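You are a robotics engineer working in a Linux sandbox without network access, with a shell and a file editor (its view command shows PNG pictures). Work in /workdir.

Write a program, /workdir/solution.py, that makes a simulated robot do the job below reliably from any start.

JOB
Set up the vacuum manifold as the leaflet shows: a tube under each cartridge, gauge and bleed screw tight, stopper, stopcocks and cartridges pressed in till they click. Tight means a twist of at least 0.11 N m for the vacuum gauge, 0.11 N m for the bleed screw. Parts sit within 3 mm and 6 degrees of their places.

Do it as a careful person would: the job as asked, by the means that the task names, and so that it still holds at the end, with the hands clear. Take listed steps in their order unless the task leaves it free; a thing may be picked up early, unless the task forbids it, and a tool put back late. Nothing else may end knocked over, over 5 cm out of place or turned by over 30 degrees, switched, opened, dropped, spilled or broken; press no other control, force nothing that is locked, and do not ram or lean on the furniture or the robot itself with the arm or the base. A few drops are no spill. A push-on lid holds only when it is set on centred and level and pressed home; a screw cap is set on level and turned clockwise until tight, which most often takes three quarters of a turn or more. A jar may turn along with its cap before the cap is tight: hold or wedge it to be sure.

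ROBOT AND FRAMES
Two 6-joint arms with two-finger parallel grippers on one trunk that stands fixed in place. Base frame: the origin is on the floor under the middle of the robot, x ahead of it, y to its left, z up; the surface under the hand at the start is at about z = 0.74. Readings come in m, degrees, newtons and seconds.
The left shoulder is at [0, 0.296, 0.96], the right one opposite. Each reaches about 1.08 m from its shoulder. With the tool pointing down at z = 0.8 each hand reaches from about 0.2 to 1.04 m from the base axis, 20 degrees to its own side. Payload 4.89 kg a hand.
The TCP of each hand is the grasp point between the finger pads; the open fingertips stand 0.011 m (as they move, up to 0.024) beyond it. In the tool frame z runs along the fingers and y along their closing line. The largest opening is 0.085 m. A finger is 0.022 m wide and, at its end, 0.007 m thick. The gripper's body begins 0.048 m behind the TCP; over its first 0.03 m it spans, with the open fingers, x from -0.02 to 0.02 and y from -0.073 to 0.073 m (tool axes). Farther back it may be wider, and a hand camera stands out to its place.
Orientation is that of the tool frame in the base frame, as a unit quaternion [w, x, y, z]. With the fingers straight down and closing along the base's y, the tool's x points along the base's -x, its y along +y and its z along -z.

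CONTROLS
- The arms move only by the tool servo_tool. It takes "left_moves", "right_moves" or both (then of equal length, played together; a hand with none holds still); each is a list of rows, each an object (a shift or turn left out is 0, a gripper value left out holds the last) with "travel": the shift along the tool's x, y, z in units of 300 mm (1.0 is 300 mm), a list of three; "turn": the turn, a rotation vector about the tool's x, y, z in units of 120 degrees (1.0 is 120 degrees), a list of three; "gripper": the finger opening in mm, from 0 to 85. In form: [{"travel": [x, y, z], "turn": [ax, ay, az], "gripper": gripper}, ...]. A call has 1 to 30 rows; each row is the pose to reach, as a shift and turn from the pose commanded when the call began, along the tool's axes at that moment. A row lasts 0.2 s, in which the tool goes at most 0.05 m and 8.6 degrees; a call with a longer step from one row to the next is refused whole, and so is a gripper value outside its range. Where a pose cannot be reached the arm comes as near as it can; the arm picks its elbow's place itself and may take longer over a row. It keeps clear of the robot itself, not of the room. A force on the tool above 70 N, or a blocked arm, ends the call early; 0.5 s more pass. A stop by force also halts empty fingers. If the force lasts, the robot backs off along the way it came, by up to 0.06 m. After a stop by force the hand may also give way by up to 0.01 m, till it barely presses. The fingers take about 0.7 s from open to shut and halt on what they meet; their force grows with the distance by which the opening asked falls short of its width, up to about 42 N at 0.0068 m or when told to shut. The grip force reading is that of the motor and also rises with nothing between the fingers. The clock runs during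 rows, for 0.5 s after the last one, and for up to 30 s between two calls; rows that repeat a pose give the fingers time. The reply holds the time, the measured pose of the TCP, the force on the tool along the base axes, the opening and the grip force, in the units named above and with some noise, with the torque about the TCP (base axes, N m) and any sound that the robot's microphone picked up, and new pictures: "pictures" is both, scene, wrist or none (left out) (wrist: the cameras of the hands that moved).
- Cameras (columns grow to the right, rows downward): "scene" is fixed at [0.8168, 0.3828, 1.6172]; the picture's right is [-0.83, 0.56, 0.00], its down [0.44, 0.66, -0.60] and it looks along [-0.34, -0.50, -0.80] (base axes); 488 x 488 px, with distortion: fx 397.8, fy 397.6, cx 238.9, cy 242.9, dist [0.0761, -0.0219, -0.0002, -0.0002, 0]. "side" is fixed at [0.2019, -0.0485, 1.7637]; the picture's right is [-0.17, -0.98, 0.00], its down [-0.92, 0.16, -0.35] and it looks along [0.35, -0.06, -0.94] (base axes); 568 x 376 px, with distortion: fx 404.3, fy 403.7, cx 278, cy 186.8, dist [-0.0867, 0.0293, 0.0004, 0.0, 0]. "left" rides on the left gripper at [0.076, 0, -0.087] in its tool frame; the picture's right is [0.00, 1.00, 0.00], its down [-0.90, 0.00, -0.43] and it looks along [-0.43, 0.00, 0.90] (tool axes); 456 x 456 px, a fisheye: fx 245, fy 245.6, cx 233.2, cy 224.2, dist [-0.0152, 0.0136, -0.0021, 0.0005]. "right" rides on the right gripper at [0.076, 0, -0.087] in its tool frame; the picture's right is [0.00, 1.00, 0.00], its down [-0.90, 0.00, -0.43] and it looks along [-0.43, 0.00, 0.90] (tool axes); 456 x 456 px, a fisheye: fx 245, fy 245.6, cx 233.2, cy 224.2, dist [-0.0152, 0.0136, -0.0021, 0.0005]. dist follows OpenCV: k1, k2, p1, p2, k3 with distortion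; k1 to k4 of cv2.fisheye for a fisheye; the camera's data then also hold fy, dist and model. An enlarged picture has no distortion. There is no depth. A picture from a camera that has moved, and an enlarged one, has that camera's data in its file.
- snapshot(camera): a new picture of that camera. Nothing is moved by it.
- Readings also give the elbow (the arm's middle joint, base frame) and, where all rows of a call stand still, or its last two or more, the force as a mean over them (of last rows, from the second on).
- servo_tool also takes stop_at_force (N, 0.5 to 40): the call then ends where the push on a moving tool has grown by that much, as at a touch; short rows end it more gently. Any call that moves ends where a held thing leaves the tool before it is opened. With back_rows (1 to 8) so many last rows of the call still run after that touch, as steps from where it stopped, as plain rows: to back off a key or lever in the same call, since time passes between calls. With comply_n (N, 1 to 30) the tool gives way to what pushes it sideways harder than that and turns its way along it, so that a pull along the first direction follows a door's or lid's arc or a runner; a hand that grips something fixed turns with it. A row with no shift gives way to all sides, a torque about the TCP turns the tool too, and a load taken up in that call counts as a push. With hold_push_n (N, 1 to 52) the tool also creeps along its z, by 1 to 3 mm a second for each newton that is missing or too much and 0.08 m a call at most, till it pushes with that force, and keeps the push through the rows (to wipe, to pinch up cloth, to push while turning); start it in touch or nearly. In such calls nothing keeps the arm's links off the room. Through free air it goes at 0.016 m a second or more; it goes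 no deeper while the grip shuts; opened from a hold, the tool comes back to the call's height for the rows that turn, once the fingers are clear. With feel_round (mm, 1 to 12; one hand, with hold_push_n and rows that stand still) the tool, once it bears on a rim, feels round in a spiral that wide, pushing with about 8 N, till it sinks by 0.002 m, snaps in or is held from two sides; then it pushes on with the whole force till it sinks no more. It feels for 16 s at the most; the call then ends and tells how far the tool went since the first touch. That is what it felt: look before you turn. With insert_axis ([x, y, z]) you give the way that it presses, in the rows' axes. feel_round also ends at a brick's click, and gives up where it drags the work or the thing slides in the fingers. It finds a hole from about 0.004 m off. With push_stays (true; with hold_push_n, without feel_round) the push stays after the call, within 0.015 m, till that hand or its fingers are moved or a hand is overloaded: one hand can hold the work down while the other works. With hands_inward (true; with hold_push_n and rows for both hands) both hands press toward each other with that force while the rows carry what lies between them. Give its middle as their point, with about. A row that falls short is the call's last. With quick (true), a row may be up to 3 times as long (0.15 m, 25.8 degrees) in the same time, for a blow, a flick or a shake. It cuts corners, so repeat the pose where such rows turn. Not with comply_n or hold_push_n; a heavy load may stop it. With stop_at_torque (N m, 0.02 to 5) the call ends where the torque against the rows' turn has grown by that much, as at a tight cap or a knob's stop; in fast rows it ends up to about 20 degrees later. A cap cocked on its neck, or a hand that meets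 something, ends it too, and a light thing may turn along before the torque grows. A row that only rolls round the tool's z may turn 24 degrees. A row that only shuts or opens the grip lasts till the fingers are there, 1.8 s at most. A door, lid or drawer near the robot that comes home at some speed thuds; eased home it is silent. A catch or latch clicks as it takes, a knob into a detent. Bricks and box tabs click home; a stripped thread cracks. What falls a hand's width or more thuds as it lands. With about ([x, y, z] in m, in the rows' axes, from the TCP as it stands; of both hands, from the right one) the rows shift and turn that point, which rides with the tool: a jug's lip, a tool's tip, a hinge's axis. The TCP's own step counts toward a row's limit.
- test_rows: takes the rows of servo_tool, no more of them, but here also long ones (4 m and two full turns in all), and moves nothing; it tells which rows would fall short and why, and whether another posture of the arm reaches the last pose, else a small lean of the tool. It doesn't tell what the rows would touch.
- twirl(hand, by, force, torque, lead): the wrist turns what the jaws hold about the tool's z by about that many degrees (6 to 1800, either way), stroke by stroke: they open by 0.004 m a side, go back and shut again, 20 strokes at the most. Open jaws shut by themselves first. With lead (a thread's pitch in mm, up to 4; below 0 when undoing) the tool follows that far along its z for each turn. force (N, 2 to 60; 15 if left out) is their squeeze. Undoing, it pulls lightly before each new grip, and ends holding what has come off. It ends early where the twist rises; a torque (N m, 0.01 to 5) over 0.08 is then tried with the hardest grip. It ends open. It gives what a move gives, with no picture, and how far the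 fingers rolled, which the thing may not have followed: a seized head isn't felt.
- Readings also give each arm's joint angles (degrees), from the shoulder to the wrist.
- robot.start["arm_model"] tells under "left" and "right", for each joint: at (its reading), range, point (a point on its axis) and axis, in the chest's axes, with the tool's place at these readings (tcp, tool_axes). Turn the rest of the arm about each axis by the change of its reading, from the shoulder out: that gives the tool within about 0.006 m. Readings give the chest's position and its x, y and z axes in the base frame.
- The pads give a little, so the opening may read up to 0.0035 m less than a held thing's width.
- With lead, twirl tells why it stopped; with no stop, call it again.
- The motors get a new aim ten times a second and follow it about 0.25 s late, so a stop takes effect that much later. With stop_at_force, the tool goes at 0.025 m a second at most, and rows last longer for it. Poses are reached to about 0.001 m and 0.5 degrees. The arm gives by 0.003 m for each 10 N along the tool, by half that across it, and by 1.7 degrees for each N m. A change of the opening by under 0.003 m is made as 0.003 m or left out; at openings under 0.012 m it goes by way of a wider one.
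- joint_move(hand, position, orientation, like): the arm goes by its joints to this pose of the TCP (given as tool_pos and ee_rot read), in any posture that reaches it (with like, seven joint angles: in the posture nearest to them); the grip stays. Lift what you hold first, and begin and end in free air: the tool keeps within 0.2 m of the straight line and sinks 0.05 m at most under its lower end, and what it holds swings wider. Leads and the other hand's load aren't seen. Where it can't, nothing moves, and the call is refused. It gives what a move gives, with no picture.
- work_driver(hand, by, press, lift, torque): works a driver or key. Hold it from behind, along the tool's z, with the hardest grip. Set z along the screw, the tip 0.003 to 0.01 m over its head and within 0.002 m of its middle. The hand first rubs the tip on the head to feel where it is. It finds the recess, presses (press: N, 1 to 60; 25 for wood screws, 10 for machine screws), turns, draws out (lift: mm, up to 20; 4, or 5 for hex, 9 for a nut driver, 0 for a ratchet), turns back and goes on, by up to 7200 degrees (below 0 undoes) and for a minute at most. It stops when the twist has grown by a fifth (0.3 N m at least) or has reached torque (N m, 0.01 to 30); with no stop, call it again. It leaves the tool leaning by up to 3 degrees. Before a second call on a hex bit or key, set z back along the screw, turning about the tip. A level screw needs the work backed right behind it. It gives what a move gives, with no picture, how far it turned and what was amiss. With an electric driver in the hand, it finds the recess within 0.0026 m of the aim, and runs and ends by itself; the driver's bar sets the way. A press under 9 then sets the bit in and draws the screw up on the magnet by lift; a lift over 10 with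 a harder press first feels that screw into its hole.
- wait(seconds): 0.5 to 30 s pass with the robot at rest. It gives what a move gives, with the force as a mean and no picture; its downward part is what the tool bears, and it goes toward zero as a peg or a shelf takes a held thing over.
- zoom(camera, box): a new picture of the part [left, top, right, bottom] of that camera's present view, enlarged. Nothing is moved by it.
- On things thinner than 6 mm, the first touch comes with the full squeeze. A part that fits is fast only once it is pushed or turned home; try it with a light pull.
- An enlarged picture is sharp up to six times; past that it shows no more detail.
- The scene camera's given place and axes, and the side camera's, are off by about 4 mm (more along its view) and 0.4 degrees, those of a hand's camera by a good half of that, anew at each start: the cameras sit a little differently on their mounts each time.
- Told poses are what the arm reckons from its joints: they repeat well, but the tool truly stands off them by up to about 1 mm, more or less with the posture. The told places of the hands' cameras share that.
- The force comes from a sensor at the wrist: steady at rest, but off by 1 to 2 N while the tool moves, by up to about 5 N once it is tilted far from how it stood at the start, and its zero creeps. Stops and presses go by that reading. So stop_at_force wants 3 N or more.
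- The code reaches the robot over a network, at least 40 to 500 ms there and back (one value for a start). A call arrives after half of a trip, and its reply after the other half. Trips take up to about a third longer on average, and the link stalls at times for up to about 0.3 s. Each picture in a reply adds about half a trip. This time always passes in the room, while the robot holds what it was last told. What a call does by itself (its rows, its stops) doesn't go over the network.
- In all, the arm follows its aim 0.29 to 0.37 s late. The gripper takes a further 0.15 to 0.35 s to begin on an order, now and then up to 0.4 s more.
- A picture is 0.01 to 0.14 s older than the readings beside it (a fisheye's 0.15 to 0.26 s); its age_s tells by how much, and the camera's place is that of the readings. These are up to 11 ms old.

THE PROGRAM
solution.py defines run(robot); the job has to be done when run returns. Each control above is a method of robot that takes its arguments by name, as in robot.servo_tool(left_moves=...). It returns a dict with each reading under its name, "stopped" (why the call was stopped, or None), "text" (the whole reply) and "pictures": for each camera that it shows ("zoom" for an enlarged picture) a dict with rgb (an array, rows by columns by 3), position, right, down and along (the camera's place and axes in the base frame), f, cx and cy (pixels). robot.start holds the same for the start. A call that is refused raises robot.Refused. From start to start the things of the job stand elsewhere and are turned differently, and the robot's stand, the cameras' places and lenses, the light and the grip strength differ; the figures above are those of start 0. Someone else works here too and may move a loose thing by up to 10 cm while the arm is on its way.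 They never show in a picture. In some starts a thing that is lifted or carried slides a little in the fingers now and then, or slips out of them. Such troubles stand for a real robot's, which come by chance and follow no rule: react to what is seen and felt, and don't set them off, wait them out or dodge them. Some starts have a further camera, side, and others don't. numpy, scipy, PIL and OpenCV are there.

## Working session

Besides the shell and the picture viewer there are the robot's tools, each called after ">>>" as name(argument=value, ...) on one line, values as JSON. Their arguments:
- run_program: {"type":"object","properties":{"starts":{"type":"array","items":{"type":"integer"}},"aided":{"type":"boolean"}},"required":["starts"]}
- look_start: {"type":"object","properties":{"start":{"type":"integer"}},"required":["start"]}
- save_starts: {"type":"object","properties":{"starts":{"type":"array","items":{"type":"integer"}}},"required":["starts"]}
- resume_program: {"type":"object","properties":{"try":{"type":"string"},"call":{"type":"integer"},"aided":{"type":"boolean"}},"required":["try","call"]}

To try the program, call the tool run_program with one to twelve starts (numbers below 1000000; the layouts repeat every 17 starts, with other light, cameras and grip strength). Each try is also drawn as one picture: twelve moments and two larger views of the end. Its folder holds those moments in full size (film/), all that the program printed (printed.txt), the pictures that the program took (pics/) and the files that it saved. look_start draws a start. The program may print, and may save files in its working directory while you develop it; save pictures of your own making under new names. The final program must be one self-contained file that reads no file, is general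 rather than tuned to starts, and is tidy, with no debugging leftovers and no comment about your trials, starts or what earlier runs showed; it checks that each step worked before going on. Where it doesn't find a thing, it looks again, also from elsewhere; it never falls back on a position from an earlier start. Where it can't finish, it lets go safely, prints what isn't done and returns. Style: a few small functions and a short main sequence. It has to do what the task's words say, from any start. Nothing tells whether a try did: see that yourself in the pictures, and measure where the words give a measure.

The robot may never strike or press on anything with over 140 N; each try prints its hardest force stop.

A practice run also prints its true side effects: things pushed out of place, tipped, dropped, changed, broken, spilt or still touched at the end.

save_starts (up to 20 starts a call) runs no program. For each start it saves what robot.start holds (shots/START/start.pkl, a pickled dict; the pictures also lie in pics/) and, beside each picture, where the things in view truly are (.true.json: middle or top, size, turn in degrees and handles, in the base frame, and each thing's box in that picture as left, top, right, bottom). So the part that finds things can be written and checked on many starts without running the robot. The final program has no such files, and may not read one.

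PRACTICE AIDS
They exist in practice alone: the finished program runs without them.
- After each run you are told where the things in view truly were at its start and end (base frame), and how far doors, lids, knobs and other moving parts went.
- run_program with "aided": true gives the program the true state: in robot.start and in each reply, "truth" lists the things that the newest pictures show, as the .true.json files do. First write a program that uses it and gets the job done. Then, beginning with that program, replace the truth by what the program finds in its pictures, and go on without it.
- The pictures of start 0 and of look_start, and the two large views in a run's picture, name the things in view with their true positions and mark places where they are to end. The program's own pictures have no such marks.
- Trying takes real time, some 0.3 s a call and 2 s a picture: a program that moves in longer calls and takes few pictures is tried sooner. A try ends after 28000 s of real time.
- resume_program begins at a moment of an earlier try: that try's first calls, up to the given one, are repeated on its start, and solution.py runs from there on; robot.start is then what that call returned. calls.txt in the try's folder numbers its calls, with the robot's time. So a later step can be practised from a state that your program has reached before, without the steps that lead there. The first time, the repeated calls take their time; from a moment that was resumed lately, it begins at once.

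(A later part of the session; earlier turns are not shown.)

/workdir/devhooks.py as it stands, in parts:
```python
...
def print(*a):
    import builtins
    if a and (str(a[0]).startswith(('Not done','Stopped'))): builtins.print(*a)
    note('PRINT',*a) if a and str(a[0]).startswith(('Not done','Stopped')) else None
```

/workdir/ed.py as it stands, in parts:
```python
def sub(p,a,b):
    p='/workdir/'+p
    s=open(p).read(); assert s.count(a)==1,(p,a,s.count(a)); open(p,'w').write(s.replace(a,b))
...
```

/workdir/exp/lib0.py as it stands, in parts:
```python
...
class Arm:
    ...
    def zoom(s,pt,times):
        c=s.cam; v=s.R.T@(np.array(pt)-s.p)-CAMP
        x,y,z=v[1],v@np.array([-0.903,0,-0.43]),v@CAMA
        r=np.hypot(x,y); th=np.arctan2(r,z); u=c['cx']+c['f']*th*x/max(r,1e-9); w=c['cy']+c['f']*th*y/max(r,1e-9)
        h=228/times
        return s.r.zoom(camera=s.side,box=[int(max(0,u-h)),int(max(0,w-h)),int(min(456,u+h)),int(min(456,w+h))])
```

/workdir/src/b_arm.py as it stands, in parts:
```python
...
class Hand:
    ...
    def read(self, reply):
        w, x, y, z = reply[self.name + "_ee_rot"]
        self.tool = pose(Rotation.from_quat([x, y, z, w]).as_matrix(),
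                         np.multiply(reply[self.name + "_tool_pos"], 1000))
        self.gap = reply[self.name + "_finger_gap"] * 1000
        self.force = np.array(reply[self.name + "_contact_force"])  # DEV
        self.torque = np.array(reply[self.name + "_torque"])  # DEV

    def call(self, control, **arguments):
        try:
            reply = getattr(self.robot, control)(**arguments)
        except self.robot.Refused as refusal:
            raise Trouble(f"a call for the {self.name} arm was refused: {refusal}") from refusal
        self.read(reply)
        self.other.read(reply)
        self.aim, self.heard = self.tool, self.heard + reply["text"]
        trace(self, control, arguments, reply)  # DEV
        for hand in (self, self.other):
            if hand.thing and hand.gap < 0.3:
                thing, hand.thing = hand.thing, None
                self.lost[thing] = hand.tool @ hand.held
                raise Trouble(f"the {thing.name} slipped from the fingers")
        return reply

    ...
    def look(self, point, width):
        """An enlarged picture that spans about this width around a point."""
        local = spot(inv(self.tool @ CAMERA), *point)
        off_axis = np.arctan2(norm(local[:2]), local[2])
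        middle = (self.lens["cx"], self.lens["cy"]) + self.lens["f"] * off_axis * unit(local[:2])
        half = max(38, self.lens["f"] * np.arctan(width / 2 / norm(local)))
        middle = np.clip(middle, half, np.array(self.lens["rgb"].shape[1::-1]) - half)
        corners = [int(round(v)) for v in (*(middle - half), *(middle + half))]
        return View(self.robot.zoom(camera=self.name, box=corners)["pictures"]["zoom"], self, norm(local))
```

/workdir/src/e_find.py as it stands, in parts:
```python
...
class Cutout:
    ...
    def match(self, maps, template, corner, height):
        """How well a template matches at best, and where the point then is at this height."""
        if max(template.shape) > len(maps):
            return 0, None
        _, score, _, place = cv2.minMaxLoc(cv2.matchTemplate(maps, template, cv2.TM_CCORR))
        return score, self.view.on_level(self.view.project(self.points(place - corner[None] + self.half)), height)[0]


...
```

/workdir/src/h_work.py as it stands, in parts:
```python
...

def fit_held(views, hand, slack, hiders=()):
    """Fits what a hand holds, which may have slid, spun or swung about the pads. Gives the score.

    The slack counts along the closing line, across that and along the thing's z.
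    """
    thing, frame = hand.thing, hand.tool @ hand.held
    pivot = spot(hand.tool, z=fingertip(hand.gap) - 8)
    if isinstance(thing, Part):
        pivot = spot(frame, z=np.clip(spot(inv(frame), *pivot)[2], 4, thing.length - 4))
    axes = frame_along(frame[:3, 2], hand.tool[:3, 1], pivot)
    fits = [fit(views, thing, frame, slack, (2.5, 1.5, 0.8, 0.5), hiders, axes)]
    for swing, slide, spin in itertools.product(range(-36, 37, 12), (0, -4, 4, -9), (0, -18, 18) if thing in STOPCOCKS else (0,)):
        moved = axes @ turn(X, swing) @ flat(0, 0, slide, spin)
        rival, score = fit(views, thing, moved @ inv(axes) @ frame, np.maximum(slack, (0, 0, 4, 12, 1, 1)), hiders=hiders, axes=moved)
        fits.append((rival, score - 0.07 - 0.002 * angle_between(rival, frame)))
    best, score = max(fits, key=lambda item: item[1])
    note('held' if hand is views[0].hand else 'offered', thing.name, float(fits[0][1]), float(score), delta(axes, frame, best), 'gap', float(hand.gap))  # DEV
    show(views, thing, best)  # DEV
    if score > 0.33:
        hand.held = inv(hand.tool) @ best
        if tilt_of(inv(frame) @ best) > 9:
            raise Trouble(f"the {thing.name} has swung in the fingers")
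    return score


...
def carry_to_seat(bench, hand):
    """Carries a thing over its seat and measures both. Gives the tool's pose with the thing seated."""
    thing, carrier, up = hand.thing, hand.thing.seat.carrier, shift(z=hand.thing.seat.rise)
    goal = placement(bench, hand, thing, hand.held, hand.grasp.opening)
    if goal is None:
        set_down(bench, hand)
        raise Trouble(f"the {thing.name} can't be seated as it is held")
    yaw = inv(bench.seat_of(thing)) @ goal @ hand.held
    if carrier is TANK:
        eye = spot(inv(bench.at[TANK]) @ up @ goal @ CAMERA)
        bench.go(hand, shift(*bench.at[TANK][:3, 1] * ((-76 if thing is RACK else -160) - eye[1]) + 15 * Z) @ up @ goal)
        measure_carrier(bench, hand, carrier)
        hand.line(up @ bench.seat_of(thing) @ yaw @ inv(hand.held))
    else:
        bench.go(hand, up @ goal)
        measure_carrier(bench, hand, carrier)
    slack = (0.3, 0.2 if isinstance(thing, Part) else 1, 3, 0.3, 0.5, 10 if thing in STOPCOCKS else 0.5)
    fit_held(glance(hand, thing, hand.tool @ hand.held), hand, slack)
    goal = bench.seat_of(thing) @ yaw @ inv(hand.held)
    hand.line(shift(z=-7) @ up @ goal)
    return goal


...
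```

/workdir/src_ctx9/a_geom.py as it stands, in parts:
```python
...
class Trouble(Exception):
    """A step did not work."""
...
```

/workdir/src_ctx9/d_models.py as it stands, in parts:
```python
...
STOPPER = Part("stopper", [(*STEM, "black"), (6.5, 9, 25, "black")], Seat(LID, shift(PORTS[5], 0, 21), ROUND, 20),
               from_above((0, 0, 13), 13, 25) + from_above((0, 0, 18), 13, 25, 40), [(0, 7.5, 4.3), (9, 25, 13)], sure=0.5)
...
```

View /workdir/v/a.png

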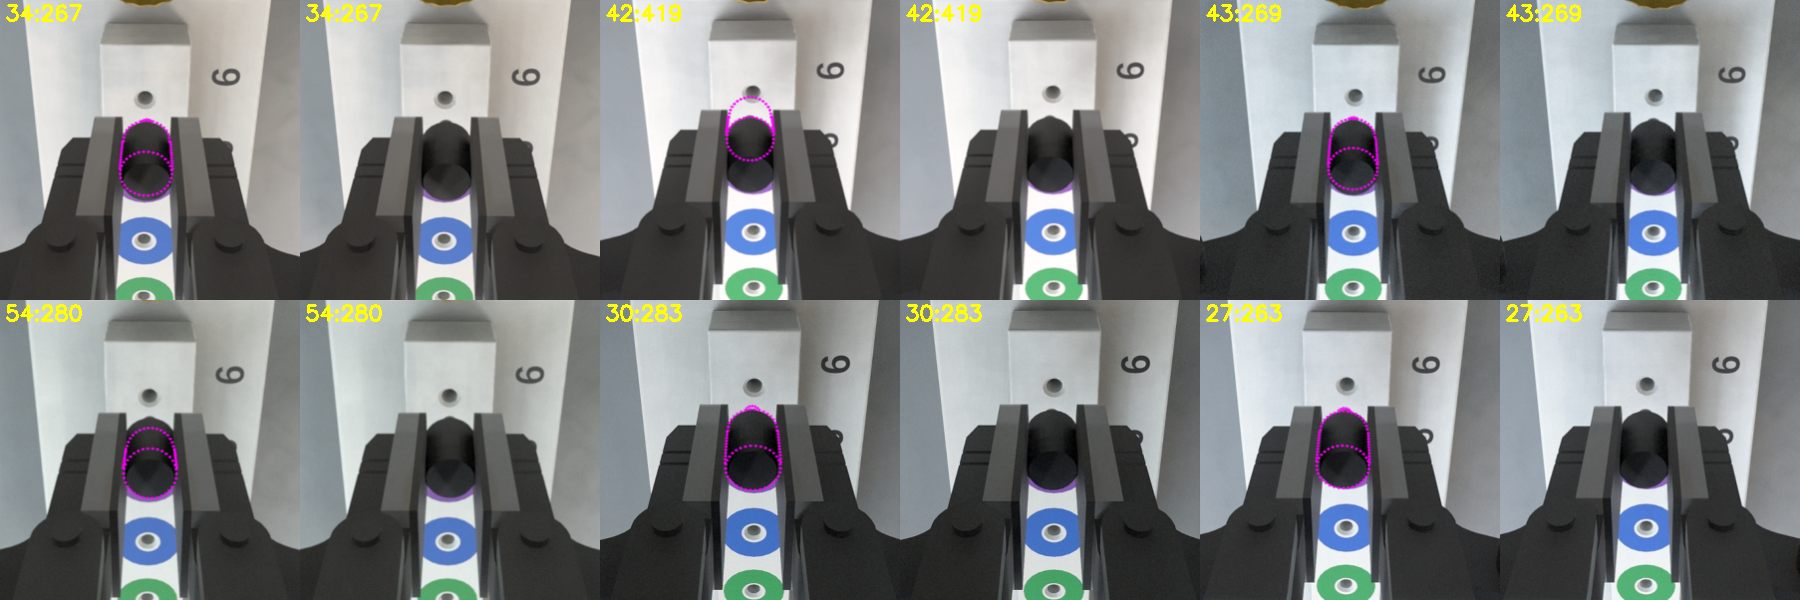

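```bash
cd /workdir; cat > t_tmp.py <<'EOF'
import glob,re
for r in sorted(glob.glob('runs/029_*')+glob.glob('runs/030_*')+glob.glob('runs/031_*')):
    L=open(r+'/log.txt').read().split('\n'); n=0
    for i,l in enumerate(L):
        if ' zoom ' in l[:12]: n=l.split()[0]
        m=re.match(r'## (held|offered) (.*?) ([0-9.]+) ([0-9.]+) d\[(.*?)\] gap (.*)',l)
        if m:
            d=[float(x) for x in m[5].replace('|','').split()]
            if float(m[4])>float(m[3])+0.001 and (max(map(abs,d[:3]))>1.5 or abs(d[3])>2.5) or m[1]=='held' and max(map(abs,d[:3]))>2:
                nxt=[]
                for k in L[i+1:i+60]:
                    if k.startswith('## '):
                        w=k[3:].replace(m[2]+' ','')
                        if w.startswith(('=====','plan')): break
                        nxt.append(re.sub(r' d\[.*| \(.*','',w)[:34])
                print(r[5:].replace('start',''),n,m[1][0],m[2],m[3],m[4],m[5],'=>','; '.join(nxt[:6]))
EOF
python3 t_tmp.py | cut -c1-230
```

```text
029_37 282 o red stopcock 0.41 0.65 -1.3 -2.4 -1.0 | -0.2 0.1 -3.5 => carrier lid 0.88; held 0.76 0.76; touch 1.53; pressed 18 0.43 True; seated 0.75
029_37 349 o green stopcock 0.57 0.64 -0.4 2.9 -1.6 | 1.3 -0.3 -0.6 => carrier lid 0.88; held 0.75 0.75; touch 0.98; pressed 18 -0.32 True; seated 0.73
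029_37 585 h green cartridge 0.43 0.52 0.2 -0.0 -3.7 | 0.1 0.2 -0.0 => touch 6.11; pressed 18 -0.39 True; seated 0.59
030_22 468 o red cartridge 0.42 0.48 1.0 3.2 -1.1 | 2.7 -1.0 0.1 => carrier lid 0.85; held 0.48 0.51; touch 5.77; pressed 18 -0.43 True; seated 0.64
030_23 284 h red stopcock 0.79 0.79 0.2 -0.0 2.1 | 0.0 0.2 -1.1 => touch 1.81; pressed 18 0.41 True; seated 0.74
030_23 511 h purple stopcock 0.72 0.72 0.5 -0.0 2.8 | 0.0 0.1 -1.8 => touch 10.38; felt 3.58; pressed 18 2.18 True; seated 0.75
030_23 648 h blue cartridge 0.44 0.47 0.6 0.5 2.1 | -2.8 0.0 0.0 => touch 11.89; pressed 18 11.79 False; touch 11.99; pressed 18 11.89 False; touch 8.39; pressed 18 2.69 True
030_25 475 o green stopcock 0.60 0.64 0.7 1.7 -0.3 | -0.9 -0.3 1.0 => carrier lid 0.93; held 0.75 0.75; touch 1.80; pressed 18 0.10 True; seated 0.74
030_25 575 o purple stopcock 0.56 0.61 -0.6 -2.2 -0.8 | -0.2 0.6 -0.5 => carrier lid 0.91; held 0.70 0.70; touch 1.83; pressed 18 0.23 True; seated 0.73
030_26 318 o yellow stopcock 0.65 0.67 0.7 2.5 -0.1 | 0.0 -0.3 0.0 => carrier lid 0.90; held 0.69 0.69; touch 1.80; pressed 18 0.40 True; seated 0.73
030_26 351 o green stopcock 0.67 0.72 0.9 3.1 0.0 | 1.4 -1.0 5.5 => carrier lid 0.92; held 0.72 0.72; touch 9.25; felt 2.25; pressed 18 1.25 True; seated 0.74
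030_26 538 o blue cartridge 0.46 0.47 -1.6 -0.2 -3.3 | -0.0 2.4 0.0 => carrier lid 0.81; held 0.52 0.52; touch 7.21; pressed 18 0.41 True; seated 0.71
030_32 333 o red stopcock 0.61 0.65 0.5 2.5 -1.3 | 0.6 -0.4 2.7 => carrier lid 0.92; held 0.71 0.72; touch 1.54; pressed 18 0.24 True; seated 0.76
030_32 420 o green stopcock 0.65 0.68 0.4 1.8 -0.9 | 1.1 -0.8 8.3 => carrier lid 0.91; held 0.75 0.75; touch 1.17; pressed 18 -0.13 True; seated 0.74
030_34 267 h stopper 0.52 0.59 0.1 -2.4 -4.3 | -3.6 0.2 -0.1 => touch 4.60; felt -2.90; pressed 18 -3.40 False; pressed 26 -6.90 True; seated 0.78
030_34 359 o green stopcock 0.60 0.64 0.3 2.8 0.2 | 0.8 0.3 0.4 => carrier lid 0.89; held 0.74 0.74; touch 2.87; pressed 18 0.97 True; seated 0.72
030_34 415 o blue stopcock 0.40 0.69 0.6 1.2 3.5 | 4.4 -1.8 -6.9 => carrier lid 0.92; held 0.74 0.74; touch 9.08; felt 1.68; pressed 18 0.68 True; seated 0.75
030_35 392 h blue stopcock 0.64 0.68 0.2 -0.1 -0.3 | 2.7 0.3 -1.0 => touch 1.06; pressed 18 -0.54 True; seated 0.73
030_36 530 o green stopcock 0.66 0.70 -0.5 -2.7 0.6 | -0.4 0.8 0.1 => carrier lid 0.92; held 0.75 0.75; touch 8.89; felt 2.19; pressed 18 0.59 True; seated 0.75
030_36 724 o green cartridge 0.47 0.48 2.9 -0.9 -3.5 | -0.8 -2.0 0.0 => carrier lid 0.87; held 0.53 0.53; touch 7.82; pressed 18 7.82 False; touch 8.12; pressed 18 8.02 False
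030_41 412 o green stopcock 0.65 0.67 0.2 1.9 -0.0 | 0.5 -1.2 10.7 => carrier lid 0.91; held 0.76 0.76; touch 2.01; pressed 18 0.51 True; seated 0.73
030_41 633 o green cartridge 0.44 0.47 -0.1 0.7 -3.1 | -2.2 -0.5 0.0 => carrier lid 0.86; held 0.46 0.46; touch 5.87; pressed 18 0.17 True; seated 0.63
030_41 689 o purple cartridge 0.44 0.47 -0.0 -0.5 -2.6 | 0.0 2.1 -0.0 => carrier lid 0.83; held 0.46 0.46; touch 7.36; pressed 18 0.16 True; seated 0.66; PRINT Not done: nothing
031_27 420 o purple stopcock 0.63 0.71 -0.2 2.8 -0.9 | 1.5 -0.9 2.5 => carrier lid 0.84; held 0.75 0.75; touch 8.64; felt 2.24; pressed 18 0.74 True; seated 0.73
031_27 512 o green cartridge 0.45 0.51 -0.6 -0.5 -1.6 | -0.1 0.3 -0.0 => carrier lid 0.83; held 0.51 0.51; touch 6.55; pressed 18 0.45 True; seated 0.63
031_29 535 h green cartridge 0.49 0.49 0.0 0.5 2.4 | -2.4 -0.4 0.0 => touch 10.33; pressed 18 3.13 True; seated 0.49
031_30 419 o blue stopcock 0.67 0.72 -0.2 -3.0 1.0 | -1.2 0.5 4.4 => carrier lid 0.87; held 0.76 0.76; touch 9.05; felt 2.35; pressed 18 1.05 True; seated 0.76
031_38 537 o purple stopcock 0.56 0.62 0.5 -3.0 -0.4 | -0.3 0.8 -1.1 => carrier lid 0.83; held 0.72 0.72; touch 8.09; felt 1.29; pressed 18 0.09 True; seated 0.73
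031_42 306 h lid 0.75 0.75 -0.3 -0.4 -6.4 | -0.2 0.4 0.0 => touch 0.49; seated 0.89
031_42 375 h bleed screw 0.68 0.69 -0.1 -1.2 -1.8 | -0.9 0.1 -0.1 => touch 4.77; twirled the twist at the wrist ros; seated 0.79
031_42 419 h stopper 0.46 0.47 0.1 -0.3 -13.9 | -9.9 -0.1 -0.1 => TROUBLE the has swung in the finge; carrier lid 0.63; held 0.51 0.51; touch -5.30; pressed 18 -9.70 False; pressed 26 -10.10 False
031_42 511 o yellow stopcock 0.63 0.65 0.4 2.1 -0.9 | 0.4 -0.9 6.5 => carrier lid 0.90; held 0.69 0.69; touch 1.88; pressed 18 1.38 False; pressed 26 0.68 True; seated 0.71
031_42 593 o blue stopcock 0.60 0.64 0.2 -0.7 -3.5 | 0.4 1.2 -0.7 => carrier lid 0.87; held 0.68 0.68; touch -0.27; pressed 18 -1.47 True; seated 0.75
031_42 700 o purple stopcock 0.59 0.64 -1.0 -1.2 -1.8 | -0.5 0.7 1.5 => carrier lid 0.85; held 0.69 0.69; touch 2.13; pressed 18 1.03 True; seated 0.73
031_43 269 h stopper 0.56 0.59 0.2 -2.1 -4.2 | -3.9 -0.2 0.1 => touch 3.30; pressed 18 3.20 False; pressed 26 2.20 False; touch None -5.15; pressed top -5.15 False; TROUBLE the did not click
031_54 280 h stopper 0.57 0.57 0.1 -2.7 -2.8 | -14.6 0.1 -0.0 => TROUBLE the has swung in the finge; carrier lid 0.67; held 0.64 0.64; touch 4.54; felt 1.24; pressed 18 1.14 False
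```

```bash
cd /workdir; cat > /tmp/e7.py <<'EOF'
from ed import *
sub('src/h_work.py','''def fit_held(views, hand, slack, hiders=()):
    """Fits what a hand holds, which may have slid, spun or swung about the pads. Gives the score.

    The slack counts along the closing line, across that and along the thing's z.
    """''','''def fit_held(views, hand, slack, hiders=(), lead=0.07):
    """Fits what a hand holds, which may have slid, spun or swung about the pads. Gives the score.

    The slack counts along the closing line, across that and along the thing's z. A pose beyond
    the slack needs a score that is better by the lead.
    """''')
sub('src/h_work.py','score - 0.07 - 0.002 * angle','score - lead - 0.002 * angle')
sub('src/h_work.py','hand.tool @ hand.held), hand, slack)','hand.tool @ hand.held), hand, slack, lead=0.2 if thing is STOPPER else 0.08)')
sub('src/b_arm.py','''    def call(self, control, **arguments):
        try:
            reply = getattr(self.robot, control)(**arguments)
        except self.robot.Refused as refusal:
            raise Trouble(f"a call for the {self.name} arm was refused: {refusal}") from refusal
        self.read(reply)
''','''    def ask(self, control, **arguments):
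        try:
            return getattr(self.robot, control)(**arguments)
        except self.robot.Refused as refusal:
            raise Trouble(f"a call for the {self.name} arm was refused: {refusal}") from refusal

    def call(self, control, **arguments):
        """Moves the arm by a control, takes the readings and checks that nothing held is lost."""
        reply = self.ask(control, **arguments)
        self.read(reply)
''')
sub('src/b_arm.py','self.robot.zoom(camera=self.name, box=corners)','self.ask("zoom", camera=self.name, box=corners)')
EOF
python3 /tmp/e7.py; cat build.py; sed -n 1,44p src/z_main.py >/dev/null
```

```text
"""python3 build.py [final | exp/file.py | -] [state.pkl] [stop=name]"""
import glob,sys,base64,re
args=[a for a in sys.argv[1:] if '=' not in a]; opts=dict(a.split('=') for a in sys.argv[1:] if '=' in a)
what=args[0] if args else '-'
files=sorted(glob.glob('/workdir/src/[a-z]_*.py'))
text='\n\n\n'.join(open(f).read().strip('\n') for f in files)+'\n'
if what=='final':
    text=''.join(l for l in text.splitlines(True) if not l.rstrip().endswith('# DEV'))
else:
    text+='\n\n'+open('/workdir/devhooks.py').read()
    if len(args)>1: text+='\nSTATE=%r\n'%base64.b64encode(open(args[1],'rb').read())
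    if 'stop' in opts: text+='\nSTOP=%r\n'%opts['stop'].replace('_',' ')
    if what!='-': text+='\n\n'+open(what).read()
    if len(args)>1:
        import pickle; s=pickle.load(open('/workdir/shots/0/start.pkl','rb'))
        text+='''
_run=run
def run(robot):
    pics={n:robot.snapshot(camera=n)['pictures'][n] for n in ('left','right')}
    robot.start={'arm_model':%r,**robot.wait(seconds=0.5),'pictures':pics}
    _run(robot)
'''%(s['arm_model'],)
compile(text,'solution.py','exec')
open('/workdir/solution.py','w').write(text)
print(len(text.splitlines()),'lines')
```

```bash
cd /workdir && python3 build.py && wc -l solution.py && python3 -c "import solution"
```

```text
1941 lines
1941 solution.py
```

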